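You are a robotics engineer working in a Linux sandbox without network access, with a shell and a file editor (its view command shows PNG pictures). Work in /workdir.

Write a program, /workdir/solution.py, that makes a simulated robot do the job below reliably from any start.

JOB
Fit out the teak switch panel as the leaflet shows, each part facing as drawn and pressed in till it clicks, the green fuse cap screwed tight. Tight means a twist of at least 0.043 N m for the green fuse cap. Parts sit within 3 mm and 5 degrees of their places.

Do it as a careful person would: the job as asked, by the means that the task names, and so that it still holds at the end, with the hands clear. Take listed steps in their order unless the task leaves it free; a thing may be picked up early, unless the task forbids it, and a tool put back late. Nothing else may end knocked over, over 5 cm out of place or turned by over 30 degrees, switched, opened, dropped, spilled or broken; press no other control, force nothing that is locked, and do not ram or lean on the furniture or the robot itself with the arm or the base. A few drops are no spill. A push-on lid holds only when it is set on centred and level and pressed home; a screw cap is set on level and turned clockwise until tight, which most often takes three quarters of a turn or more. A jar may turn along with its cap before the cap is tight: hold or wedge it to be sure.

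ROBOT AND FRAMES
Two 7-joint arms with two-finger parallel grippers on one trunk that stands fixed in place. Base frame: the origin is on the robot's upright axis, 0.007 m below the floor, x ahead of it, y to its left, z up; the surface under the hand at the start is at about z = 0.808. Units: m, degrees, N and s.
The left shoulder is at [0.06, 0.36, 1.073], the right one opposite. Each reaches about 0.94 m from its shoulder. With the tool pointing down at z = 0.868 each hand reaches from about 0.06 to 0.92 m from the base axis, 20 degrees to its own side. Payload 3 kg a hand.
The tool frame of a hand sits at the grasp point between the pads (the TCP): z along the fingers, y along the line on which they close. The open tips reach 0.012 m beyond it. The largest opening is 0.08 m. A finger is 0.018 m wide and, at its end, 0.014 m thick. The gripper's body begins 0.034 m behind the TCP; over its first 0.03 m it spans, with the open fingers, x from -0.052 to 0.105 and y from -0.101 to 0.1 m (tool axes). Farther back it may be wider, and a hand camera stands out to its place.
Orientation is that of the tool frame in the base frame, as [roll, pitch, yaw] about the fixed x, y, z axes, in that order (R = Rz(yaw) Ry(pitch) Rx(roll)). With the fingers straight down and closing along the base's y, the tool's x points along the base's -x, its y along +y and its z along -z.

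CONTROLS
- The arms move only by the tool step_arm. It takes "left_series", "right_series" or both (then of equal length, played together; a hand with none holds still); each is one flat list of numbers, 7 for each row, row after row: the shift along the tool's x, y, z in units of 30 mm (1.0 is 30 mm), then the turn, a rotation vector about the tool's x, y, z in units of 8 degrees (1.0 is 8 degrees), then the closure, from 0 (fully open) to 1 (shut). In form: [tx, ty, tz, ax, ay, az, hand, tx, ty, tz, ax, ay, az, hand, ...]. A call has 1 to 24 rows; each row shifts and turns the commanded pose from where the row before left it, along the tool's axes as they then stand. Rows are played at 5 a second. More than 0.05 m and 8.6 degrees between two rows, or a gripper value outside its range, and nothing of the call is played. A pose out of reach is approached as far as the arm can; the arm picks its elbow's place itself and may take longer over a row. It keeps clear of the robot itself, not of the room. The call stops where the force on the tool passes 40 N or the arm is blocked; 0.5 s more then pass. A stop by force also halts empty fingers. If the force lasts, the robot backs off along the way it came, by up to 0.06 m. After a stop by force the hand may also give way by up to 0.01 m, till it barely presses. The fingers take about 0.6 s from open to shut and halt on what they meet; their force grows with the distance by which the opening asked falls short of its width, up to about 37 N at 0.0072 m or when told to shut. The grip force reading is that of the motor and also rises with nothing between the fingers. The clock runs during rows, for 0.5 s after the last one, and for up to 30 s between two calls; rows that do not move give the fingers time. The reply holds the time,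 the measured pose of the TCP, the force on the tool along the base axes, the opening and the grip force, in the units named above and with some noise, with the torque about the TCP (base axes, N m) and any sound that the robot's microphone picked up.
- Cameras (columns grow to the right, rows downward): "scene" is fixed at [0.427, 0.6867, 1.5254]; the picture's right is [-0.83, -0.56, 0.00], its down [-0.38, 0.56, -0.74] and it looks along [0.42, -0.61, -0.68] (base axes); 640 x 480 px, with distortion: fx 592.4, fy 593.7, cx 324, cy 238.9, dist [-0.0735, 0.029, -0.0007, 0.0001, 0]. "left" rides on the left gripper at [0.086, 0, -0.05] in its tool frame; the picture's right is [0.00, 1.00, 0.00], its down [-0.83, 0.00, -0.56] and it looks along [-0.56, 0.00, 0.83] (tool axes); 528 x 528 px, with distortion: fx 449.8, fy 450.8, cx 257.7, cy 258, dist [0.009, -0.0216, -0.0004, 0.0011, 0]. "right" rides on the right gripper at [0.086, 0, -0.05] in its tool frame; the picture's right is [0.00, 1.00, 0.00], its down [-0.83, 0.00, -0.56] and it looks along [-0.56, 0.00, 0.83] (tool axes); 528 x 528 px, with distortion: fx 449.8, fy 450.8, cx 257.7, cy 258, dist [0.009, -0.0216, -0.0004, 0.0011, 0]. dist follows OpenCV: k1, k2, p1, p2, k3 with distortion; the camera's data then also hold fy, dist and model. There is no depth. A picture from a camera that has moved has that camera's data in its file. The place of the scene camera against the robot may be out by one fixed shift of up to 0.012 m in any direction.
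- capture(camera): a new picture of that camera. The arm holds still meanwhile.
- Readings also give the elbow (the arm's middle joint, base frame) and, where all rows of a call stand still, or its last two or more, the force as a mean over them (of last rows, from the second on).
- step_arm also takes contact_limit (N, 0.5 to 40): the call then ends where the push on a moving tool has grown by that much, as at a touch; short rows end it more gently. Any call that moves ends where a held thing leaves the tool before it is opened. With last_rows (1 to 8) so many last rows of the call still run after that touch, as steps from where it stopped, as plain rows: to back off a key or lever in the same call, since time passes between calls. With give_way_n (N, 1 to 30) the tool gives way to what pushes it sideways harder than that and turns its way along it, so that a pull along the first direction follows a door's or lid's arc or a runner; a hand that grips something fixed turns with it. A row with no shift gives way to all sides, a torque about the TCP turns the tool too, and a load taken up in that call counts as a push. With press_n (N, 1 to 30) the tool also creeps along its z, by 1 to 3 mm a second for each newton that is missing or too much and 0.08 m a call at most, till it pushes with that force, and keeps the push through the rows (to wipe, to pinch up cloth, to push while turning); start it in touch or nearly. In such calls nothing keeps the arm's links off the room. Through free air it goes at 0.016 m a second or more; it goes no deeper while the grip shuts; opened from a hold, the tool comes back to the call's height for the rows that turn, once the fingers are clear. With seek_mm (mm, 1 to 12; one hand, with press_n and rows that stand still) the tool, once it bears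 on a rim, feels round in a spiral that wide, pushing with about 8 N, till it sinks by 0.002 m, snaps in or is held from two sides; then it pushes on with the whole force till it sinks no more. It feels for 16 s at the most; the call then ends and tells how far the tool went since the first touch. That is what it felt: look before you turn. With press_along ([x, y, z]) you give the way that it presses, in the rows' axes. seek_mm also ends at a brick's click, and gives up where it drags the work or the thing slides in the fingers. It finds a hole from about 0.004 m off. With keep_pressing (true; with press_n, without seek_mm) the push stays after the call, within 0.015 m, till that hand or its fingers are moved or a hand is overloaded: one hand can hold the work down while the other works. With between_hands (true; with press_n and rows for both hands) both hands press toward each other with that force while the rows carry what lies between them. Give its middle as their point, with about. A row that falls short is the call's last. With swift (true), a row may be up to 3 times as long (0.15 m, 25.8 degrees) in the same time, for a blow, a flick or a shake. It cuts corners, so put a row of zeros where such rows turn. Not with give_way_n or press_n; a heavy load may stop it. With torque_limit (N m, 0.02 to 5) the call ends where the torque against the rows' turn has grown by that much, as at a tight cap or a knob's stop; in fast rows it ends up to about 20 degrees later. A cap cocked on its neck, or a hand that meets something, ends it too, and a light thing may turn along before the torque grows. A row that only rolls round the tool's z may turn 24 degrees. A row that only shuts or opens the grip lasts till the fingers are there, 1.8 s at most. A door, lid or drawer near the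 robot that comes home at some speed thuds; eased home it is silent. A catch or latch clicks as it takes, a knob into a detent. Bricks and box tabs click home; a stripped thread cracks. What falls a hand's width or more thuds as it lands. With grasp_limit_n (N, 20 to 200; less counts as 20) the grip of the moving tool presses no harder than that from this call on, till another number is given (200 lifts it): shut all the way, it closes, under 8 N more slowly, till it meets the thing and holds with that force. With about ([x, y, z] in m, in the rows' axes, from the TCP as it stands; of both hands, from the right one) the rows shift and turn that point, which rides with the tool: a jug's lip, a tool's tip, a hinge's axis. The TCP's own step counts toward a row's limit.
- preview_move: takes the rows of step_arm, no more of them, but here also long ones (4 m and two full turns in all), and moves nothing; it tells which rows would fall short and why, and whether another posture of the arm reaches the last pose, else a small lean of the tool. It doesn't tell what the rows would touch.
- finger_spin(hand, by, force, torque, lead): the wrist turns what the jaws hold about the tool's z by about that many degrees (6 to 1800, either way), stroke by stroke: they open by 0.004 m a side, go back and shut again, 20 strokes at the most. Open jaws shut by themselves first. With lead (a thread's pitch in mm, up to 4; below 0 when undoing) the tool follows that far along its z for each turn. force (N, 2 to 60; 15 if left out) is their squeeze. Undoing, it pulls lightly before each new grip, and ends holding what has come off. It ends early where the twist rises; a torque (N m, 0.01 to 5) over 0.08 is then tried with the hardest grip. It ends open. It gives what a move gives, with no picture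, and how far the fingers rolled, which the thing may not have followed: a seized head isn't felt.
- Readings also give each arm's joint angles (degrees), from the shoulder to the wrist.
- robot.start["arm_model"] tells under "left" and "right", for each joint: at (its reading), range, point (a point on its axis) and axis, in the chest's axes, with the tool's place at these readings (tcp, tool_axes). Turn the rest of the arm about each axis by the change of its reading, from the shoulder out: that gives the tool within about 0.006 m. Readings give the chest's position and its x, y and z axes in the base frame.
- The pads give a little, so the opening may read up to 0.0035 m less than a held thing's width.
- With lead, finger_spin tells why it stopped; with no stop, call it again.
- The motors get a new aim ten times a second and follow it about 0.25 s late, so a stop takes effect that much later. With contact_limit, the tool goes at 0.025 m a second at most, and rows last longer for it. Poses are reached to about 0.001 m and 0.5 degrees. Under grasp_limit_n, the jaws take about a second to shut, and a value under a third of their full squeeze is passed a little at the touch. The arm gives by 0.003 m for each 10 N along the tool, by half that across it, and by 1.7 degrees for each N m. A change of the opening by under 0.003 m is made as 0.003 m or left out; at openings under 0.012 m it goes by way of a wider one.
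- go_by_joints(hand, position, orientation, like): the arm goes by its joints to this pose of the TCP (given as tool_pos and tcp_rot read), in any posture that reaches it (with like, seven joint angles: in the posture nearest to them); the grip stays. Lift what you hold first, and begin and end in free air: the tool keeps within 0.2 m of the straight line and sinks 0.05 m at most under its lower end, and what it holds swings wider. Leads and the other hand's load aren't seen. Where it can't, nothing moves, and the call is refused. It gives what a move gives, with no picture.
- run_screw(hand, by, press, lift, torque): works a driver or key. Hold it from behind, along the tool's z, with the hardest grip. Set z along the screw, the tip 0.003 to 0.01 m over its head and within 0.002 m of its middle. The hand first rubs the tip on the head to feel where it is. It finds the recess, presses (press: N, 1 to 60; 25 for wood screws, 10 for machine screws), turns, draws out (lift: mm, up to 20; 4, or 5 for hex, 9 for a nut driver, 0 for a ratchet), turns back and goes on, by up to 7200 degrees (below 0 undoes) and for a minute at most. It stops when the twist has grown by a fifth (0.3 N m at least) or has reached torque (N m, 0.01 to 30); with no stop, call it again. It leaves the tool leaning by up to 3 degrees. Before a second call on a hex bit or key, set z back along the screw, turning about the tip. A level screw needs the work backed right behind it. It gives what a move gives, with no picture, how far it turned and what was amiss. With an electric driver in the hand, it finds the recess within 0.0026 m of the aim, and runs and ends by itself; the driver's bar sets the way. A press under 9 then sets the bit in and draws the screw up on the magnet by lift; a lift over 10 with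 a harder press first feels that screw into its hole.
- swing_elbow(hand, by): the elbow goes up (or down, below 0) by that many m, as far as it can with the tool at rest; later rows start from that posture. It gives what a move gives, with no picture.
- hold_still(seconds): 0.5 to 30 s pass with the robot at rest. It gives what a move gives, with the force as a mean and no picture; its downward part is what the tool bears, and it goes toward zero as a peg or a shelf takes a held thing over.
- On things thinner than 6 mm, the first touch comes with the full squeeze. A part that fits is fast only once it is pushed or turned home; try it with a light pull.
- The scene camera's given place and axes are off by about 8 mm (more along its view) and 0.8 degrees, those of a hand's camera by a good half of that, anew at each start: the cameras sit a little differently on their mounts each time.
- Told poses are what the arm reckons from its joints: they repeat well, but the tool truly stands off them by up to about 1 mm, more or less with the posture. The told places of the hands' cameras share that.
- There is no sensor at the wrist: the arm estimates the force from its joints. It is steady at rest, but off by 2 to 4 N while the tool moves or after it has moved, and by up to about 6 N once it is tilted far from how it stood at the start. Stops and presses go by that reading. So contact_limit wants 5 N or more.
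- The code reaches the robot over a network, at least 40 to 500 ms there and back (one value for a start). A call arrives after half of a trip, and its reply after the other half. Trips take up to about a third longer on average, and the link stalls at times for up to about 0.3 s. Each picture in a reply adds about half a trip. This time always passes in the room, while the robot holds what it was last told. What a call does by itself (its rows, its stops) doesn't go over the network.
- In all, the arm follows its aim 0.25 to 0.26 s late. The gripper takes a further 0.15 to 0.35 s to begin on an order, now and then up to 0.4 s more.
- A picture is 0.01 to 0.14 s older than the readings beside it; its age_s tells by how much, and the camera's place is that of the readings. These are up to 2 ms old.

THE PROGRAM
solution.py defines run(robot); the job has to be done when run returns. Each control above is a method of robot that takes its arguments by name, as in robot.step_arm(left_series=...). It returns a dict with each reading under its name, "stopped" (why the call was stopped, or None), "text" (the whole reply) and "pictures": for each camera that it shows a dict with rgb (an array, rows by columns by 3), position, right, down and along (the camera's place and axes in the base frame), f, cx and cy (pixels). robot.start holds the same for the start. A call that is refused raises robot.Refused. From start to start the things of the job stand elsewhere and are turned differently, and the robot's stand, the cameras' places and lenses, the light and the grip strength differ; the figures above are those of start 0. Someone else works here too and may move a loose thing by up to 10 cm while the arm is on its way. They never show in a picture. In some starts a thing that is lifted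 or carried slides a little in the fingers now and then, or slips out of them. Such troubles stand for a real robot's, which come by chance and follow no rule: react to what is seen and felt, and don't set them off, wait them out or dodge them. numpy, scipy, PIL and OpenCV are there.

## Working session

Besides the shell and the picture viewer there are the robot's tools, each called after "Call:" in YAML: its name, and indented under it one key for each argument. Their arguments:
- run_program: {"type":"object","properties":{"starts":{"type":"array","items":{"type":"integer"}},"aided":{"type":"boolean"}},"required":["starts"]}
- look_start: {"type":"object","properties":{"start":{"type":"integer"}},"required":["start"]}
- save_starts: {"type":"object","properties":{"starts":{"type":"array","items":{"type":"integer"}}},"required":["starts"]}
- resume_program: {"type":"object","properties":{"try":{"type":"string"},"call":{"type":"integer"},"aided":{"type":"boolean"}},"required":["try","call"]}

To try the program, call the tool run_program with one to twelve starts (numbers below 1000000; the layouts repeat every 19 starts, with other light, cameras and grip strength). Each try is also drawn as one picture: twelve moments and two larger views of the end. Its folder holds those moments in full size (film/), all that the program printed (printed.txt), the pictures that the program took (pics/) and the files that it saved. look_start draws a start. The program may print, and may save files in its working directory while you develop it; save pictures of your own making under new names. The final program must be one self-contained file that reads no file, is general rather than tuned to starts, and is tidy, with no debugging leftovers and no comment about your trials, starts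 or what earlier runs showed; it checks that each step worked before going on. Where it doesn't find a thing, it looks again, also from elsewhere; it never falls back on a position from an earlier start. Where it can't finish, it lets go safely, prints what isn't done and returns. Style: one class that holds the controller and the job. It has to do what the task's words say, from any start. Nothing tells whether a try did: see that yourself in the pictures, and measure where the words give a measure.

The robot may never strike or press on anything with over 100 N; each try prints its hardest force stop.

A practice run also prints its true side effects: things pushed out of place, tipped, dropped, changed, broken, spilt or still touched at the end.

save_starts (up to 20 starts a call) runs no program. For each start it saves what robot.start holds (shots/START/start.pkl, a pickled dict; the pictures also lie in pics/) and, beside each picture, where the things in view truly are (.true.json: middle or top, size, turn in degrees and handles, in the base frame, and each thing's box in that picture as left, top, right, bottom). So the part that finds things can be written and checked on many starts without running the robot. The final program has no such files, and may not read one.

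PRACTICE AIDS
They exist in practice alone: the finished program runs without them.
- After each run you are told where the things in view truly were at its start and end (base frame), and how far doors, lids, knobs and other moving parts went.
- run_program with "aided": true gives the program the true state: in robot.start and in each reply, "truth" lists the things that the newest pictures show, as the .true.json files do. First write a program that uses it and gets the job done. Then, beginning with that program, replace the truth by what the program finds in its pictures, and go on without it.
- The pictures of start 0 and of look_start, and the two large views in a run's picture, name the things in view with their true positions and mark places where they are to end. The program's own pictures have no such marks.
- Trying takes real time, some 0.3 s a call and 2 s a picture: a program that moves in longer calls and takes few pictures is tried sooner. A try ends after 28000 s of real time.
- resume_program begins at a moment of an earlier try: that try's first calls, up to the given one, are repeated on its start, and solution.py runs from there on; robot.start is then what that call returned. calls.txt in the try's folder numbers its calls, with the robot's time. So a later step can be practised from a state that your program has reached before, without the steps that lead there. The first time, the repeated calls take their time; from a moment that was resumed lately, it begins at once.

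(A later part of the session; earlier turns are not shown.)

```bash
cd /workdir && cat src/c_vision.py src/d_arm.py exp4.py dev.py mont.py show.py
```

```text
# Pictures.

def project(view, points):
    """The pixels of points, and whether they fall inside the picture."""
    p = (points - view.pose[:3, 3]) @ view.pose[:3, :3]
    z = np.maximum(p[..., 2], 0.01)
    x, y = np.clip(p[..., 0] / z, -1, 1), np.clip(p[..., 1] / z, -1, 1)
    k1, k2, p1, p2, k3 = view.dist
    r = x * x + y * y
    gain = 1 + r * (k1 + r * (k2 + r * k3))
    u = view.fx * (x * gain + 2 * p1 * x * y + p2 * (r + 2 * x * x)) + view.cx
    v = view.fy * (y * gain + 2 * p2 * x * y + p1 * (r + 2 * y * y)) + view.cy
    rows, columns = view.rgb.shape[:2]
    inside = (z > 0.01) & (u > 2) & (u < columns - 3) & (v > 2) & (v < rows - 3)
    return np.stack([u, v], -1), inside


def sample(image, pixels):
    grid = pixels.reshape(-1, pixels.shape[-2], 2).astype(np.float32)
    values = cv2.remap(image, grid, None, cv2.INTER_LINEAR, borderMode=cv2.BORDER_REPLICATE)
    return values.reshape(pixels.shape[:-1] + image.shape[2:])


def hidden(points, eye, things):
    """Which points are covered, as seen from the eye, by any of the (shape, pose) pairs."""
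    covered = np.zeros(len(points), bool)
    for form, pose in things:
        back = inverse(pose)
        p, e = apply(back, points), apply(back, eye)
        off = np.linalg.norm(np.cross(form.middle - e, unit(p - e)), axis=1)
        near = np.flatnonzero(off < form.radius)
        for planes in form.hulls if len(near) else ():
            start = p[near] @ planes[:, :3].T + planes[:, 3] + 0.25 * MM
            slope = (e - p[near]) @ planes[:, :3].T + 1e-12
            t = -start / slope
            covered[near] |= np.where(slope < 0, t, 0).max(1) < np.where(slope > 0, t, 1).min(1)
    return covered


def visible_edges(form, pose, view, others):
    """Edge points in sight, their pixels, and the picture normals that point off the piece."""
    eye = view.pose[:3, 3]
    sight = unit(apply(inverse(pose), eye) - form.edge)
    facing = np.einsum("nfk,nk->nf", form.edge_faces, sight) > 0
    fold = np.einsum("nk,nk->n", form.edge_faces[:, 0], form.edge_faces[:, 1])
    rounded = (fold > 0.8) & (fold < 0.999)
    points = apply(pose, form.edge)
    pixels, inside = project(view, points)
    index = np.flatnonzero(inside & facing.any(1) & ~(rounded & facing.all(1)))
    index = index[~hidden(points[index], eye, [(form, pose), *view.fingers, *others])]
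    ahead = points[index] + 0.2 * MM * form.edge_way[index] @ pose[:3, :3].T
    way = unit(project(view, ahead)[0] - pixels[index]) * np.where(facing[index, :1], 1, -1)
    return index, points[index], pixels[index], np.c_[-way[:, 1], way[:, 0]]


def edge_candidates(view, pixels, normals, reach, paints):
    """Offsets and strengths of the colour steps along each normal."""
    offsets = np.arange(-reach - 3, reach + 4.0)
    line = pixels[:, None] + offsets[:, None] * normals[:, None]
    along = np.c_[normals[:, 1], -normals[:, 0]][:, None]
    colours = sum(sample(view.rgb, line + k * along) for k in (-1.5, 0, 1.5)) / 3
    change = colours[:, 2:] - colours[:, :-2]
    change = np.linalg.norm(change - 0.4 * change.mean(-1, keepdims=True), axis=-1)
    before, here, after = change[:, 1:-3], change[:, 2:-2], change[:, 3:-1]
    peak = (here > before) & (here >= after)
    fine = 0.5 * (after - before) / np.where(peak, 2 * here - before - after + 1e-6, np.inf)
    contrast = here / (colours[:, 3:-3].mean(-1) + 40)
    strength = peak * contrast ** 2 / (contrast ** 2 + 0.07 ** 2)
    return offsets[3:-3] + fine, strength


def fit(form, pose, views, freedom, others=(), axes=None, reaches=(4, 1.5), expected=None):
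    """Pulls a shape's edges onto the pictures' edges.

    freedom holds how far the shape may lie from where it is expected, in mm along and in degrees
    about the given axes. The result tells the pose, the share of edge points that found an edge,
    how many were in sight, and how sharply each of the six directions was measured.
    """
    scale = np.r_[np.full(3, MM), np.full(3, np.radians(1))]
    prior = np.diag(1 / np.maximum(freedom, 1e-3) ** 2)
    axes = shift(*apply(pose, form.middle)) if axes is None else axes
    expected = pose if expected is None else expected
    result = Record(pose=pose, support=0.0, seen=0, sharpness=np.zeros((6, 6)))
    for reach in reaches:
        gone = inverse(axes) @ pose @ inverse(expected) @ axes
        gone = np.r_[gone[:3, 3], rotvec(gone[:3, :3])] / scale
        lines = []
        for view in views:
            index, points, pixels, normals = visible_edges(form, pose, view, others)
            if len(index) < 8:
                continue
            moves = [np.broadcast_to(a, points.shape) for a in axes[:3, :3].T]
            moves += [np.cross(a, points - axes[:3, 3]) for a in axes[:3, :3].T]
            moved = project(view, points + np.array(moves) * scale[:, None, None] / 10)[0]
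            slopes = 10 * ((moved - pixels) * normals).sum(-1).T
            span = reach * MM * view.fx / np.linalg.norm(points.mean(0) - view.pose[:3, 3])
            span = max(span, 2.5)
            found = edge_candidates(view, pixels, normals, int(span + 2), form.edge_paint[index])
            lines.append((slopes, span, *found))
        if not lines:
            break
        step = np.zeros(6)
        for share in np.linspace(1, 0, 8):
            sharpness, pull, support = np.zeros((6, 6)), np.zeros(6), []
            for slopes, span, offsets, strength in lines:
                width = 0.8 * (span / 1.6) ** share
                nearness = np.exp(-0.5 * ((offsets - (slopes @ step)[:, None]) / width) ** 2)
                weight = strength * nearness
                support.append(weight.max(1))
                weight /= (weight.sum(1, keepdims=True) + 0.25) * 6 * width ** 2
                sharpness += slopes.T @ (slopes * weight.sum(1)[:, None])
                pull += slopes.T @ (weight * offsets).sum(1)
            step = np.linalg.solve(sharpness + prior, pull - prior @ gone)
        pose = axes @ nudge(step * scale) @ inverse(axes) @ pose
        support = np.concatenate(support)
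        result = Record(pose=pose, support=support.mean(), seen=len(support), sharpness=sharpness)
    return result


def ground_grid(frame, x_range, y_range, step):
    """Points that cover a rectangle of a frame's xy plane."""
    x, y = np.meshgrid(np.arange(*x_range, step), np.arange(*y_range, step), indexing="ij")
    return apply(frame, np.stack([x, y, 0 * x], -1))


def stamp(points, weights, step):
    """A correlation kernel that holds weights at the given xy offsets."""
    cells = np.round(points[:, :2] / step).astype(int)
    half = np.abs(cells).max(0)
    kernel = np.zeros(2 * half + 1, np.float32)
    np.add.at(kernel, tuple((cells + half).T), weights)
    return kernel


def spot_panel(view, heights):
    """Searches a picture for two grey rims set in teak, and fits the panel there."""
    up = PANEL.dot_normal[:, 2] > 0.9
    teak, rim = (up & (PANEL.dot_paint == list(PAINTS).index(p)) for p in ("teak", "body"))
    weights = teak / teak.sum() - rim / rim.sum()
    redness = np.clip(np.log((view.rgb[..., 0] + 8) / (view.rgb[..., 1] + 8)), 0, 0.4) - 0.2
    guesses = []
    for z in heights:
        grid = ground_grid(shift(z=z), (0.35, 1.1), (-0.5, 0.5), 3 * MM)
        pixels, inside = project(view, grid)
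        plan = cv2.blur(sample(redness, pixels) * inside, (2, 2))
        for yaw in range(-30, 31, 3):
            kernel = stamp(apply(turn("z", yaw), PANEL.dot), weights, 3 * MM)
            score = cv2.filter2D(plan, -1, kernel, borderType=cv2.BORDER_CONSTANT)
            best = np.unravel_index(score.argmax(), score.shape)
            guesses.append((score[best], shift(*grid[best]) @ turn("z", yaw)))
    guesses.sort(key=lambda guess: -guess[0])
    fits = [fit(PANEL, pose, [view], [15, 15, 15, 1, 1, 4], reaches=(8, 5, 2)) for _, pose in guesses[:4]]
    return max(fits, key=lambda found: found.support)


# The arms and hands.

HANDS = {"left": 1, "right": -1}
DOWN = np.diag([-1.0, 1.0, -1.0, 1.0])
OPEN = 0.08
UPPER_ARM, FOREARM, FOREARM_CRANK, WRIST_OFFSET, TOOL_LENGTH = 0.3266, 0.3928, 0.2116, 0.088, 0.207
SPIN_RANGE = (-209, 119)
FINGER = shape(prism("black", rectangle(19, 15.5, 0, 7.6), -8, 12.3),
               prism("white", rectangle(21, 22, 0, 16), -40, -8), step=10)


def posture(hand, shoulder, poses):
    """How the arm stands, elbow up, at each tool pose: spare reach, wrist bend and wrist spin."""
    z = poses[:, :3, 2]
    flange = poses[:, :3, 3] - TOOL_LENGTH * z
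    back = shoulder - flange
    under = unit(back - (back * z).sum(1, keepdims=True) * z)
    for _ in range(6):
        side = unit(back - (back * z).sum(1, keepdims=True) * z)
        wrist = flange + WRIST_OFFSET * side
        length = np.linalg.norm(shoulder - wrist, axis=1, keepdims=True)
        line = (shoulder - wrist) / length
        cosine = (FOREARM ** 2 + length ** 2 - UPPER_ARM ** 2) / (2 * FOREARM * length)
        rise = np.arccos(np.clip(cosine, -1, 1)) + FOREARM_CRANK
        back = np.cos(rise) * line + np.sin(rise) * unit([0, 0, 1] - line[:, 2:] * line)
    bend = np.degrees(np.arccos(-(back * z).sum(1))) * np.sign((side * under).sum(1))
    spin = HANDS[hand] * heading(np.einsum("nk,nkj->jn", side, poses[:, :3, :2]))
    return Record(spare=UPPER_ARM + FOREARM - length[:, 0], bend=bend, spin=(spin + 225) % 360 - 225,
                  wrist=wrist, back=back)


def lean(degrees, toward):
    """The turn that swings a downward tool's tip toward a compass direction."""
    return turn("z", toward) @ turn("y", -degrees) @ turn("z", -toward)


def lean_and_yaw(pose):
    z = pose[:3, 2]
    swing = lean(np.degrees(np.arccos(np.clip(-z[2], -1, 1))), heading(z))
    return rotvec(swing[:3, :3]), heading(-(swing.T @ pose)[:, 0])


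def straight(start, goal, stride=0.04, sweep=7.5):
    """Evenly spaced poses after start, up to goal."""
    count = int(max(distance(start, goal) / stride, angle(start, goal) / sweep)) + 1
    spin = rotvec(start[:3, :3].T @ goal[:3, :3])
    way = goal[:3, 3] - start[:3, 3]
    return [shift(*way * t) @ start @ nudge(np.r_[0, 0, 0, spin * t])
            for t in np.arange(1, count + 1) / count]


def row(start, goal, opening):
    step = inverse(start) @ goal
    return [*step[:3, 3] / 0.03, *np.degrees(rotvec(step[:3, :3])) / 8, 1 - opening / OPEN]


import pickle
def campose(c):
    U,_,V=np.linalg.svd(np.array([c['right'],c['down'],c['along']]).T)
    return rigid(U@V,c['position'])
class B:
    def __init__(s,robot):
        s.r=robot; s.st=robot.start; s.shots=[]
        s.sh={h:np.array([0.06,0.36*k,1.073]) for h,k in HANDS.items()}
        s.cmd={h:s.T(h) for h in HANDS}; s.op={h:OPEN for h in HANDS}
        s.mount={h:inverse(s.T(h))@campose(s.st['pictures'][h]) for h in HANDS}
    def T(s,h): return rigid(Rotation.from_euler('xyz',s.st[h+'_tcp_rot'],degrees=True).as_matrix(),s.st[h+'_tool_pos'])
    def play(s,h,poses,**k):
        for i in range(0,len(poses),24):
            P=[s.cmd[h]]+poses[i:i+24]
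            s.st=s.r.step_arm(**{h+'_series':[float(v) for a,b in zip(P,P[1:]) for v in row(a,b,s.op[h])]},**k)
            s.cmd[h]=P[-1]
            if s.st['stopped']: print('STOP',s.st['stopped']); s.cmd[h]=s.T(h); break
        E=s.T(h); p=posture(h,s.sh[h],poses[-1][None])
        print(h,np.round((E[:3,3]-poses[-1][:3,3])*1000,1),np.round(np.degrees(rotvec(E[:3,:3]@poses[-1][:3,:3].T)),2),s.st[h+'_force'],s.st[h+'_joint angles'],'%.3f %.0f %.0f'%(p.spare[0],p.bend[0],p.spin[0]),[l for l in s.st['text'].split('\n') if not l.startswith(('left','right','chest','clock','stops so'))])
    def sweep(s,h,A,Bp):
        sp=posture(h,s.sh[h],np.array([A,Bp])).spin
        (la,ya),(lb,yb)=lean_and_yaw(A),lean_and_yaw(Bp)
        want=HANDS[h]*(sp[1]-sp[0])+heading(Bp[:3,3]-s.sh[h])-heading(A[:3,3]-s.sh[h])
        d=(yb-ya-want+180)%360-180+want
        n=int(max(distance(A,Bp)/.04,np.hypot(d,np.degrees(np.linalg.norm(lb-la)))/7))+1
        return [shift(*(A[:3,3]*(1-t)+Bp[:3,3]*t))@nudge(np.r_[0,0,0,la*(1-t)+lb*t])@turn('z',ya+d*t)@DOWN for t in np.arange(1,n+1)/n]
    def go(s,h,T): s.play(h,s.sweep(h,s.cmd[h],T)+[T]*2)
    def aim(s,h,R,p,d):
        c=R@s.mount[h]; return shift(*(np.array(p)-c[:3,2]*d-c[:3,3]))@R
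    def shot(s,h,tag=''):
        r=s.r.capture(camera=h); c=dict(r['pictures'][h]); c.update(tag=tag,hand=h,T=campose(c)@inverse(s.mount[h]),opening=s.st[h+'_opening'],truth=r.get('truth'))
        s.shots.append(c)
        return Record(pose=campose(c),rgb=cv2.GaussianBlur(c['rgb'].astype(np.float32),(0,0),.7),fx=c['f'],fy=c['fy'],cx=c['cx'],cy=c['cy'],dist=c['dist'],fingers=[(FINGER,c['T']@turn('z',a)@shift(y=c['opening']/2)) for a in (0,180)])
def run(robot):
    b=B(robot)
    home={h:shift(.45,.38*k,1.08)@DOWN for h,k in HANDS.items()}
    b.go('left',home['left'])
    b.go('right',shift(.56,-.03,1.1)@DOWN)
    P=spot_panel(b.shot('right','find'),np.arange(.80,.89,.02)).pose
    P=shift(*P[:3,3])@turn('z',heading(P[:,0])); py=heading(P[:,0])
    for h in ('right','left'):
        k=HANDS[h]; az=heading(P[:3,3]-b.sh[h])
        for yaw,tilt,d in ((0,20,.27),(70,8,.26),(0,0,.24),(-70,8,.26),(-150,30,.25)):
            b.go(h,b.aim(h,lean(tilt,az)@turn('z',az+k*yaw)@DOWN,apply(P,[-.015,0,0]),d)); b.shot(h,'cal')
        for x,y,yaw,tilt,d in ((.07,.29,-170,32,.31),(.07,.27,-70,12,.33),(.15,.3,0,0,.33),(.05,.33,60,5,.34),(-.04,.3,0,-15,.32)):
            b.go(h,b.aim(h,lean(tilt,py)@turn('z',py+k*yaw)@DOWN,apply(P,[x,k*y,-.045]),d)); b.shot(h,'sur')
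        b.go(h,home[h])
    pickle.dump(b.shots,open('shots.pkl','wb'))
    if TEST:
        h='right'; T=shift(.72,-.05,.95)@turn('z',90)@DOWN; b.go(h,T)
        for i in range(3): b.play(h,[T]*2)
        for name,D in (('x',shift(.0003,0,0)),('y',shift(0,.0003,0)),('yaw',T@turn('z',.15)@inverse(T))):
            print(name)
            for sg in (1,1,1,1,-1,-1,-1,-1):
                T=(D if sg>0 else inverse(D))@T; b.play(h,[T]*2)
import glob,pickle,time,json,sys
for f in sorted(glob.glob('/workdir/src/*.py')): exec(compile(open(f).read(),f,'exec'))
from mont import mont
np.set_printoptions(precision=3,suppress=True,linewidth=170)
def draw(view,things,im=None,others=(),s=1):
    if im is None: im=cv2.resize((255*(np.clip(view.rgb[...,::-1],0,255)/255)**.8).astype(np.uint8),None,fx=s,fy=s,interpolation=cv2.INTER_CUBIC)
    for form,pose in things:
        i,p,px,n=visible_edges(form,pose,view,others)
        for a in (px+.5)*s-.5: cv2.circle(im,tuple((a*16).round().astype(int)),8,(255,0,255),-1,cv2.LINE_AA,4)
    return im
def flip(im): return im[::-1,::-1].copy()
import sys, cv2, numpy as np
def mont(files,out,cols=3,scale=1.0):
    ims=[cv2.imread(f) if isinstance(f,str) else f for f in files]
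    ims=[cv2.resize(i,None,fx=scale,fy=scale,interpolation=cv2.INTER_AREA if scale<1 else cv2.INTER_CUBIC) for i in ims]
    h=max(i.shape[0] for i in ims); w=max(i.shape[1] for i in ims)
    rows=(len(ims)+cols-1)//cols
    M=np.zeros((rows*h,cols*w,3),np.uint8)
    for k,i in enumerate(ims):
        M[k//cols*h:k//cols*h+i.shape[0],k%cols*w:k%cols*w+i.shape[1]]=i
    cv2.imwrite(out,M)
if __name__=='__main__':
    mont(sys.argv[4:],sys.argv[1],int(sys.argv[2]),float(sys.argv[3]))
import pickle,cv2,sys,glob
from mont import mont
d=sorted(glob.glob('runs/*'))[-1] if len(sys.argv)<2 or sys.argv[1]=='-' else glob.glob('runs/'+sys.argv[1]+'*')[0]
S=pickle.load(open(d+'/shots.pkl','rb'))
I=[]
for k,s in enumerate(S):
    if len(sys.argv)>2 and str(k) not in sys.argv[2:]: continue
    i=s['rgb'][::-1,::-1,::-1].copy(); cv2.putText(i,f"{k} {s['tag']}",(200,20),0,0.6,(0,255,255),2); I.append(i)
mont(I,'v/a.png',min(4,len(I)),0.9)
```

```bash
cd /workdir && (cat src/*.py exp4.py; echo TEST=0; echo "def print(*a): pass") > solution.py && tail -3 solution.py
```

```text
                T=(D if sg>0 else inverse(D))@T; b.play(h,[T]*2)
TEST=0
def print(*a): pass
```

Call:
run_program:
  starts: [1,2,3,4,5,6,7,8,9]
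  aided: true

```text
start 1: the program ran to its end; ended at 86 s after 45 calls; force stops 0; side effects: none; picture: runs/008_start1/film.png
truly, at the start (base frame, m): pilot lamp module middle [0.747, -0.145, 0.81], turned 178.0 degrees; fuse holder module middle [0.632, -0.357, 0.81], turned 84.0 degrees; white switch module middle [0.595, 0.315, 0.81], turned -6.0 degrees; white switch module middle [0.823, 0.405, 0.81], turned -86.0 degrees; white switch module middle [0.893, 0.381, 0.81], turned 99.0 degrees; white switch module middle [0.753, 0.372, 0.81], turned 68.0 degrees; fan regulator module middle [0.677, 0.253, 0.821], turned -54.0 degrees; red main switch module middle [0.638, -0.288, 0.818], turned 139.0 degrees; grey blank module middle [0.754, 0.192, 0.81], turned -2.0 degrees; white switch module middle [0.614, -0.226, 0.81], turned -86.0 degrees; socket module middle [0.727, -0.21, 0.816], turned 94.0 degrees; white switch module middle [0.609, -0.174, 0.81], turned 129.0 degrees; blue bell push module middle [0.681, 0.369, 0.81], turned -82.0 degrees; blue cover frame middle [0.859, 0.29, 0.804], turned 2.0 degrees; blue cover frame middle [0.88, -0.23, 0.804], turned 2.0 degrees; green fuse cap middle [0.676, -0.153, 0.808], turned -72.0 degrees
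truly, at the end (base frame, m): pilot lamp module middle [0.747, -0.145, 0.81], turned 178.0 degrees; fuse holder module middle [0.632, -0.357, 0.81], turned 84.0 degrees; white switch module middle [0.595, 0.315, 0.81], turned -6.0 degrees; white switch module middle [0.823, 0.405, 0.81], turned -86.0 degrees; white switch module middle [0.893, 0.381, 0.81], turned 99.0 degrees; white switch module middle [0.753, 0.372, 0.81], turned 68.0 degrees; fan regulator module middle [0.677, 0.253, 0.821], turned -54.0 degrees; red main switch module middle [0.638, -0.288, 0.818], turned 139.0 degrees; grey blank module middle [0.754, 0.192, 0.81], turned -2.0 degrees; white switch module middle [0.614, -0.226, 0.81], turned -86.0 degrees; socket module middle [0.727, -0.21, 0.816], turned 94.0 degrees; white switch module middle [0.609, -0.174, 0.81], turned 129.0 degrees; blue bell push module middle [0.681, 0.369, 0.81], turned -82.0 degrees; blue cover frame middle [0.859, 0.29, 0.804], turned 2.0 degrees; blue cover frame middle [0.88, -0.23, 0.804], turned 2.0 degrees; green fuse cap middle [0.676, -0.153, 0.808], turned -72.0 degrees

start 2: the program ran to its end; ended at 71 s after 45 calls; force stops 0; side effects: none; picture: runs/008_start2/film.png
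truly, at the start (base frame, m): pilot lamp module middle [0.803, -0.385, 0.815], turned -47.0 degrees; fuse holder module middle [0.609, -0.35, 0.815], turned 18.0 degrees; white switch module middle [0.598, 0.146, 0.815], turned 64.0 degrees; white switch module middle [0.8, 0.139, 0.815], turned 20.0 degrees; white switch module middle [0.595, 0.206, 0.815], turned -109.0 degrees; white switch module middle [0.735, 0.16, 0.815], turned -176.0 degrees; fan regulator module middle [0.729, 0.227, 0.826], turned -9.0 degrees; red main switch module middle [0.876, -0.389, 0.823], turned -153.0 degrees; grey blank module middle [0.83, 0.32, 0.815], turned -52.0 degrees; white switch module middle [0.677, -0.191, 0.823], turned -121.0 degrees; socket module middle [0.704, -0.266, 0.821], turned -110.0 degrees; white switch module middle [0.564, -0.205, 0.815], turned -178.0 degrees; blue bell push module middle [0.661, 0.165, 0.815], turned 80.0 degrees; blue cover frame middle [0.877, 0.238, 0.809], turned -6.0 degrees; blue cover frame middle [0.85, -0.298, 0.809], turned -3.0 degrees; green fuse cap middle [0.857, -0.286, 0.813], turned -172.0 degrees
truly, at the end (base frame, m): pilot lamp module middle [0.803, -0.385, 0.815], turned -47.0 degrees; fuse holder module middle [0.609, -0.35, 0.815], turned 18.0 degrees; white switch module middle [0.598, 0.146, 0.815], turned 64.0 degrees; white switch module middle [0.8, 0.139, 0.815], turned 20.0 degrees; white switch module middle [0.595, 0.206, 0.815], turned -109.0 degrees; white switch module middle [0.735, 0.16, 0.815], turned -176.0 degrees; fan regulator module middle [0.729, 0.227, 0.826], turned -9.0 degrees; red main switch module middle [0.876, -0.389, 0.823], turned -153.0 degrees; grey blank module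 middle [0.83, 0.32, 0.815], turned -52.0 degrees; white switch module middle [0.677, -0.191, 0.823], turned -121.0 degrees; socket module middle [0.704, -0.266, 0.821], turned -110.0 degrees; white switch module middle [0.564, -0.205, 0.815], turned -178.0 degrees; blue bell push module middle [0.661, 0.165, 0.815], turned 80.0 degrees; blue cover frame middle [0.877, 0.238, 0.809], turned -6.0 degrees; blue cover frame middle [0.85, -0.298, 0.809], turned -3.0 degrees; green fuse cap middle [0.857, -0.286, 0.813], turned -172.0 degrees

start 3: the program ran to its end; ended at 78 s after 45 calls; force stops 0; side effects: none; picture: runs/008_start3/film.png
truly, at the start (base frame, m): pilot lamp module middle [0.653, -0.226, 0.817], turned 150.0 degrees; fuse holder module middle [0.826, -0.233, 0.817], turned 116.0 degrees; white switch module middle [0.649, 0.126, 0.817], turned -155.0 degrees; white switch module middle [0.734, 0.304, 0.817], turned -129.0 degrees; white switch module middle [0.683, 0.215, 0.817], turned -3.0 degrees; white switch module middle [0.931, 0.316, 0.817], turned 1.0 degrees; fan regulator module middle [0.837, 0.133, 0.828], turned 5.0 degrees; red main switch module middle [0.65, -0.304, 0.825], turned 24.0 degrees; grey blank module middle [0.756, 0.117, 0.817], turned -61.0 degrees; white switch module middle [0.614, -0.08, 0.817], turned -176.0 degrees; socket module middle [0.739, -0.234, 0.823], turned 159.0 degrees; white switch module middle [0.674, -0.391, 0.817], turned 8.0 degrees; blue bell push module middle [0.619, 0.026, 0.817], turned -96.0 degrees; blue cover frame middle [0.913, 0.231, 0.811], turned 6.0 degrees; blue cover frame middle [0.902, -0.311, 0.811], turned -1.0 degrees; green fuse cap middle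 [0.826, -0.311, 0.815], turned -125.0 degrees
truly, at the end (base frame, m): pilot lamp module middle [0.653, -0.226, 0.817], turned 150.0 degrees; fuse holder module middle [0.826, -0.233, 0.817], turned 116.0 degrees; white switch module middle [0.649, 0.126, 0.817], turned -155.0 degrees; white switch module middle [0.734, 0.304, 0.817], turned -129.0 degrees; white switch module middle [0.683, 0.215, 0.817], turned -3.0 degrees; white switch module middle [0.931, 0.316, 0.817], turned 1.0 degrees; fan regulator module middle [0.837, 0.133, 0.828], turned 5.0 degrees; red main switch module middle [0.65, -0.304, 0.825], turned 24.0 degrees; grey blank module middle [0.756, 0.117, 0.817], turned -61.0 degrees; white switch module middle [0.614, -0.08, 0.817], turned -176.0 degrees; socket module middle [0.739, -0.234, 0.823], turned 159.0 degrees; white switch module middle [0.674, -0.391, 0.817], turned 8.0 degrees; blue bell push module middle [0.619, 0.026, 0.817], turned -96.0 degrees; blue cover frame middle [0.913, 0.231, 0.811], turned 6.0 degrees; blue cover frame middle [0.902, -0.311, 0.811], turned -1.0 degrees; green fuse cap middle [0.826, -0.311, 0.815], turned -125.0 degrees

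start 4: the program ran to its end; ended at 76 s after 45 calls; force stops 0; side effects: none; picture: runs/008_start4/film.png
truly, at the start (base frame, m): pilot lamp module middle [0.761, -0.244, 0.803], turned -56.0 degrees; fuse holder module middle [0.801, -0.401, 0.803], turned 0.0 degrees; white switch module middle [0.638, 0.115, 0.803], turned 152.0 degrees; white switch module middle [0.747, 0.203, 0.803], turned -99.0 degrees; white switch module middle [0.688, 0.266, 0.803], turned -176.0 degrees; white switch module middle [0.961, 0.292, 0.803], turned 70.0 degrees; fan regulator module middle [0.737, 0.134, 0.814], turned -169.0 degrees; red main switch module middle [0.682, -0.238, 0.811], turned 171.0 degrees; grey blank module middle [0.616, 0.23, 0.803], turned -112.0 degrees; white switch module middle [0.612, -0.392, 0.803], turned -121.0 degrees; socket module middle [0.697, -0.319, 0.809], turned 150.0 degrees; white switch module middle [0.605, -0.311, 0.803], turned 23.0 degrees; blue bell push module middle [0.652, 0.173, 0.81], turned -96.0 degrees; blue cover frame middle [0.91, 0.186, 0.797], turned -8.0 degrees; blue cover frame middle [0.851, -0.331, 0.797], turned -6.0 degrees; green fuse cap middle [0.815, -0.339, 0.801], turned 178.0 degrees
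truly, at the end (base frame, m): pilot lamp module middle [0.761, -0.244, 0.803], turned -56.0 degrees; fuse holder module middle [0.801, -0.401, 0.803], turned 0.0 degrees; white switch module middle [0.638, 0.115, 0.803], turned 152.0 degrees; white switch module middle [0.747, 0.203, 0.803], turned -99.0 degrees; white switch module middle [0.688, 0.266, 0.803], turned -176.0 degrees; white switch module middle [0.961, 0.292, 0.803], turned 70.0 degrees; fan regulator module middle [0.737, 0.134, 0.814], turned -169.0 degrees; red main switch module middle [0.682, -0.238, 0.811], turned 171.0 degrees; grey blank module middle [0.616, 0.23, 0.803], turned -112.0 degrees; white switch module middle [0.612, -0.392, 0.803], turned -121.0 degrees; socket module middle [0.697, -0.319, 0.809], turned 150.0 degrees; white switch module middle [0.605, -0.311, 0.803], turned 23.0 degrees; blue bell push module middle [0.652, 0.173, 0.81], turned -96.0 degrees; blue cover frame middle [0.91, 0.186, 0.797], turned -8.0 degrees; blue cover frame middle [0.851, -0.331, 0.797], turned -6.0 degrees; green fuse cap middle [0.815, -0.339, 0.801], turned 178.0 degrees

start 5: the program ran to its end; ended at 80 s after 45 calls; force stops 0; side effects: none; picture: runs/008_start5/film.png
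truly, at the start (base frame, m): pilot lamp module middle [0.65, -0.172, 0.813], turned 101.0 degrees; fuse holder module middle [0.678, -0.27, 0.819], turned -88.0 degrees; white switch module middle [0.64, 0.288, 0.813], turned 5.0 degrees; white switch module middle [0.712, 0.174, 0.813], turned 80.0 degrees; white switch module middle [0.705, 0.351, 0.813], turned 147.0 degrees; white switch module middle [0.798, 0.182, 0.813], turned -85.0 degrees; fan regulator module middle [0.871, 0.356, 0.824], turned -32.0 degrees; red main switch module middle [0.739, -0.175, 0.821], turned -87.0 degrees; grey blank module middle [0.765, 0.262, 0.813], turned 78.0 degrees; white switch module middle [0.633, -0.22, 0.813], turned 69.0 degrees; socket module middle [0.749, -0.257, 0.819], turned -92.0 degrees; white switch module middle [0.662, -0.333, 0.813], turned 148.0 degrees; blue bell push module middle [0.699, 0.262, 0.821], turned -76.0 degrees; blue cover frame middle [0.915, 0.269, 0.808], turned -1.0 degrees; blue cover frame middle [0.909, -0.251, 0.808], turned -1.0 degrees; green fuse cap middle [0.818, -0.176, 0.812], turned 113.0 degrees
truly, at the end (base frame, m): pilot lamp module middle [0.65, -0.172, 0.813], turned 101.0 degrees; fuse holder module middle [0.678, -0.27, 0.819], turned -88.0 degrees; white switch module middle [0.64, 0.288, 0.813], turned 5.0 degrees; white switch module middle [0.712, 0.174, 0.813], turned 80.0 degrees; white switch module middle [0.705, 0.351, 0.813], turned 147.0 degrees; white switch module middle [0.798, 0.182, 0.813], turned -85.0 degrees; fan regulator module middle [0.871, 0.356, 0.824], turned -32.0 degrees; red main switch module middle [0.739, -0.175, 0.821], turned -87.0 degrees; grey blank module middle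 [0.765, 0.262, 0.813], turned 78.0 degrees; white switch module middle [0.633, -0.22, 0.813], turned 69.0 degrees; socket module middle [0.749, -0.257, 0.819], turned -92.0 degrees; white switch module middle [0.662, -0.333, 0.813], turned 148.0 degrees; blue bell push module middle [0.699, 0.262, 0.821], turned -76.0 degrees; blue cover frame middle [0.915, 0.269, 0.808], turned -1.0 degrees; blue cover frame middle [0.909, -0.251, 0.808], turned -1.0 degrees; green fuse cap middle [0.818, -0.176, 0.812], turned 113.0 degrees

start 6: the program ran to its end; ended at 76 s after 45 calls; force stops 0; side effects: none; picture: runs/008_start6/film.png
truly, at the start (base frame, m): pilot lamp module middle [0.653, -0.411, 0.811], turned 46.0 degrees; fuse holder module middle [0.952, -0.412, 0.811], turned -101.0 degrees; white switch module middle [0.617, 0.039, 0.811], turned 102.0 degrees; white switch module middle [0.655, 0.145, 0.811], turned -48.0 degrees; white switch module middle [0.865, 0.303, 0.811], turned 101.0 degrees; white switch module middle [0.715, 0.313, 0.811], turned 5.0 degrees; fan regulator module middle [0.729, 0.145, 0.821], turned -86.0 degrees; red main switch module middle [0.712, -0.228, 0.818], turned -84.0 degrees; grey blank module middle [0.718, 0.219, 0.811], turned -10.0 degrees; white switch module middle [0.618, -0.191, 0.811], turned -163.0 degrees; socket module middle [0.711, -0.321, 0.817], turned -91.0 degrees; white switch module middle [0.818, -0.245, 0.811], turned 98.0 degrees; blue bell push module middle [0.641, 0.274, 0.811], turned -116.0 degrees; blue cover frame middle [0.907, 0.215, 0.805], turned 10.0 degrees; blue cover frame middle [0.905, -0.317, 0.805], turned 0.0 degrees; green fuse cap middle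 [0.88, -0.405, 0.809], turned -77.0 degrees
truly, at the end (base frame, m): pilot lamp module middle [0.653, -0.411, 0.811], turned 46.0 degrees; fuse holder module middle [0.952, -0.412, 0.811], turned -101.0 degrees; white switch module middle [0.617, 0.039, 0.811], turned 102.0 degrees; white switch module middle [0.655, 0.145, 0.811], turned -48.0 degrees; white switch module middle [0.865, 0.303, 0.811], turned 101.0 degrees; white switch module middle [0.715, 0.313, 0.811], turned 5.0 degrees; fan regulator module middle [0.729, 0.145, 0.821], turned -86.0 degrees; red main switch module middle [0.712, -0.228, 0.818], turned -84.0 degrees; grey blank module middle [0.718, 0.219, 0.811], turned -10.0 degrees; white switch module middle [0.618, -0.191, 0.811], turned -163.0 degrees; socket module middle [0.711, -0.321, 0.817], turned -91.0 degrees; white switch module middle [0.818, -0.245, 0.811], turned 98.0 degrees; blue bell push module middle [0.641, 0.274, 0.811], turned -116.0 degrees; blue cover frame middle [0.907, 0.215, 0.805], turned 10.0 degrees; blue cover frame middle [0.905, -0.317, 0.805], turned 0.0 degrees; green fuse cap middle [0.88, -0.405, 0.809], turned -77.0 degrees

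start 7: the program ran to its end; ended at 80 s after 45 calls; force stops 0; side effects: none; picture: runs/008_start7/film.png
truly, at the start (base frame, m): pilot lamp module middle [0.629, -0.25, 0.818], turned -93.0 degrees; fuse holder module middle [0.664, -0.328, 0.818], turned 5.0 degrees; white switch module middle [0.768, 0.24, 0.818], turned 68.0 degrees; white switch module middle [0.654, 0.225, 0.818], turned 102.0 degrees; white switch module middle [0.671, 0.288, 0.818], turned -14.0 degrees; white switch module middle [0.934, 0.233, 0.818], turned 137.0 degrees; fan regulator module middle [0.771, 0.077, 0.828], turned -96.0 degrees; red main switch module middle [0.821, -0.439, 0.825], turned 103.0 degrees; grey blank module middle [0.833, 0.236, 0.818], turned -95.0 degrees; white switch module middle [0.58, -0.174, 0.818], turned 86.0 degrees; socket module middle [0.734, -0.262, 0.824], turned -87.0 degrees; white switch module middle [0.585, -0.429, 0.825], turned -88.0 degrees; blue bell push module middle [0.661, 0.098, 0.818], turned -135.0 degrees; blue cover frame middle [0.903, 0.155, 0.812], turned -6.0 degrees; blue cover frame middle [0.848, -0.362, 0.812], turned -6.0 degrees; green fuse cap middle [0.6, -0.35, 0.816], turned 175.0 degrees
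truly, at the end (base frame, m): pilot lamp module middle [0.629, -0.25, 0.818], turned -93.0 degrees; fuse holder module middle [0.664, -0.328, 0.818], turned 5.0 degrees; white switch module middle [0.768, 0.24, 0.818], turned 68.0 degrees; white switch module middle [0.654, 0.225, 0.818], turned 102.0 degrees; white switch module middle [0.671, 0.288, 0.818], turned -14.0 degrees; white switch module middle [0.934, 0.233, 0.818], turned 137.0 degrees; fan regulator module middle [0.771, 0.077, 0.828], turned -96.0 degrees; red main switch module middle [0.821, -0.439, 0.825], turned 103.0 degrees; grey blank module middle [0.833, 0.236, 0.818], turned -95.0 degrees; white switch module middle [0.58, -0.174, 0.818], turned 86.0 degrees; socket module middle [0.734, -0.262, 0.824], turned -87.0 degrees; white switch module middle [0.585, -0.429, 0.825], turned -88.0 degrees; blue bell push module middle [0.661, 0.098, 0.818], turned -135.0 degrees; blue cover frame middle [0.903, 0.155, 0.812], turned -6.0 degrees; blue cover frame middle [0.848, -0.362, 0.812], turned -6.0 degrees; green fuse cap middle [0.6, -0.35, 0.816], turned 175.0 degrees

start 8: the program ran to its end; ended at 72 s after 45 calls; force stops 0; side effects: none; picture: runs/008_start8/film.png
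truly, at the start (base frame, m): pilot lamp module middle [0.682, -0.072, 0.813], turned -76.0 degrees; fuse holder module middle [0.707, -0.138, 0.806], turned 141.0 degrees; white switch module middle [0.796, 0.435, 0.806], turned 32.0 degrees; white switch module middle [0.667, 0.255, 0.806], turned -118.0 degrees; white switch module middle [0.628, 0.463, 0.806], turned 29.0 degrees; white switch module middle [0.636, 0.361, 0.806], turned -44.0 degrees; fan regulator module middle [0.737, 0.332, 0.816], turned -92.0 degrees; red main switch module middle [0.797, -0.087, 0.813], turned -111.0 degrees; grey blank module middle [0.705, 0.429, 0.806], turned 77.0 degrees; white switch module middle [0.895, -0.234, 0.806], turned -4.0 degrees; socket module middle [0.785, -0.158, 0.812], turned -84.0 degrees; white switch module middle [0.706, -0.286, 0.806], turned 2.0 degrees; blue bell push module middle [0.781, 0.263, 0.806], turned 8.0 degrees; blue cover frame middle [0.886, 0.366, 0.8], turned 5.0 degrees; blue cover frame middle [0.93, -0.152, 0.8], turned 5.0 degrees; green fuse cap middle [0.708, -0.222, 0.804], turned -29.0 degrees
truly, at the end (base frame, m): fuse holder module middle [0.707, -0.138, 0.806], turned 141.0 degrees; white switch module middle [0.796, 0.435, 0.806], turned 32.0 degrees; white switch module middle [0.667, 0.255, 0.806], turned -118.0 degrees; white switch module middle [0.628, 0.463, 0.806], turned 29.0 degrees; white switch module middle [0.636, 0.361, 0.806], turned -44.0 degrees; fan regulator module middle [0.737, 0.332, 0.816], turned -92.0 degrees; red main switch module middle [0.797, -0.087, 0.813], turned -111.0 degrees; grey blank module middle [0.705, 0.429, 0.806], turned 77.0 degrees; white switch module middle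 [0.895, -0.234, 0.806], turned -4.0 degrees; socket module middle [0.785, -0.158, 0.812], turned -84.0 degrees; white switch module middle [0.706, -0.286, 0.806], turned 2.0 degrees; blue bell push module middle [0.781, 0.263, 0.806], turned 8.0 degrees; blue cover frame middle [0.886, 0.366, 0.8], turned 5.0 degrees; blue cover frame middle [0.93, -0.152, 0.8], turned 5.0 degrees; green fuse cap middle [0.708, -0.222, 0.804], turned -29.0 degrees; black regulator knob middle [0.948, 0.493, 0.803], turned 121.0 degrees

start 9: the program ran to its end; ended at 71 s after 45 calls; force stops 0; side effects: none; picture: runs/008_start9/film.png
truly, at the start (base frame, m): pilot lamp module middle [0.666, -0.129, 0.817], turned 138.0 degrees; fuse holder module middle [0.646, -0.28, 0.817], turned 83.0 degrees; white switch module middle [0.634, 0.213, 0.817], turned 93.0 degrees; white switch module middle [0.648, 0.35, 0.817], turned -137.0 degrees; white switch module middle [0.662, 0.429, 0.817], turned 90.0 degrees; white switch module middle [0.886, 0.416, 0.817], turned -52.0 degrees; fan regulator module middle [0.743, 0.228, 0.827], turned -126.0 degrees; red main switch module middle [0.741, -0.114, 0.824], turned -105.0 degrees; grey blank module middle [0.739, 0.407, 0.817], turned 120.0 degrees; white switch module middle [0.658, -0.201, 0.824], turned -65.0 degrees; socket module middle [0.745, -0.199, 0.822], turned -169.0 degrees; white switch module middle [0.816, -0.108, 0.817], turned -161.0 degrees; blue bell push module middle [0.642, 0.276, 0.817], turned -83.0 degrees; blue cover frame middle [0.878, 0.327, 0.811], turned 3.0 degrees; blue cover frame middle [0.908, -0.192, 0.811], turned 3.0 degrees; green fuse cap middle [0.68,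 -0.331, 0.815], turned -162.0 degrees
truly, at the end (base frame, m): pilot lamp module middle [0.666, -0.129, 0.817], turned 138.0 degrees; fuse holder module middle [0.646, -0.28, 0.817], turned 83.0 degrees; white switch module middle [0.634, 0.213, 0.817], turned 93.0 degrees; white switch module middle [0.648, 0.35, 0.817], turned -137.0 degrees; white switch module middle [0.662, 0.429, 0.817], turned 90.0 degrees; white switch module middle [0.886, 0.416, 0.817], turned -52.0 degrees; fan regulator module middle [0.743, 0.228, 0.827], turned -126.0 degrees; red main switch module middle [0.741, -0.114, 0.824], turned -105.0 degrees; grey blank module middle [0.739, 0.407, 0.817], turned 120.0 degrees; white switch module middle [0.658, -0.201, 0.824], turned -65.0 degrees; socket module middle [0.745, -0.199, 0.822], turned -169.0 degrees; white switch module middle [0.816, -0.108, 0.817], turned -161.0 degrees; blue bell push module middle [0.642, 0.276, 0.817], turned -83.0 degrees; blue cover frame middle [0.878, 0.327, 0.811], turned 3.0 degrees; blue cover frame middle [0.908, -0.192, 0.811], turned 3.0 degrees; green fuse cap middle [0.68, -0.331, 0.815], turned -162.0 degrees
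```

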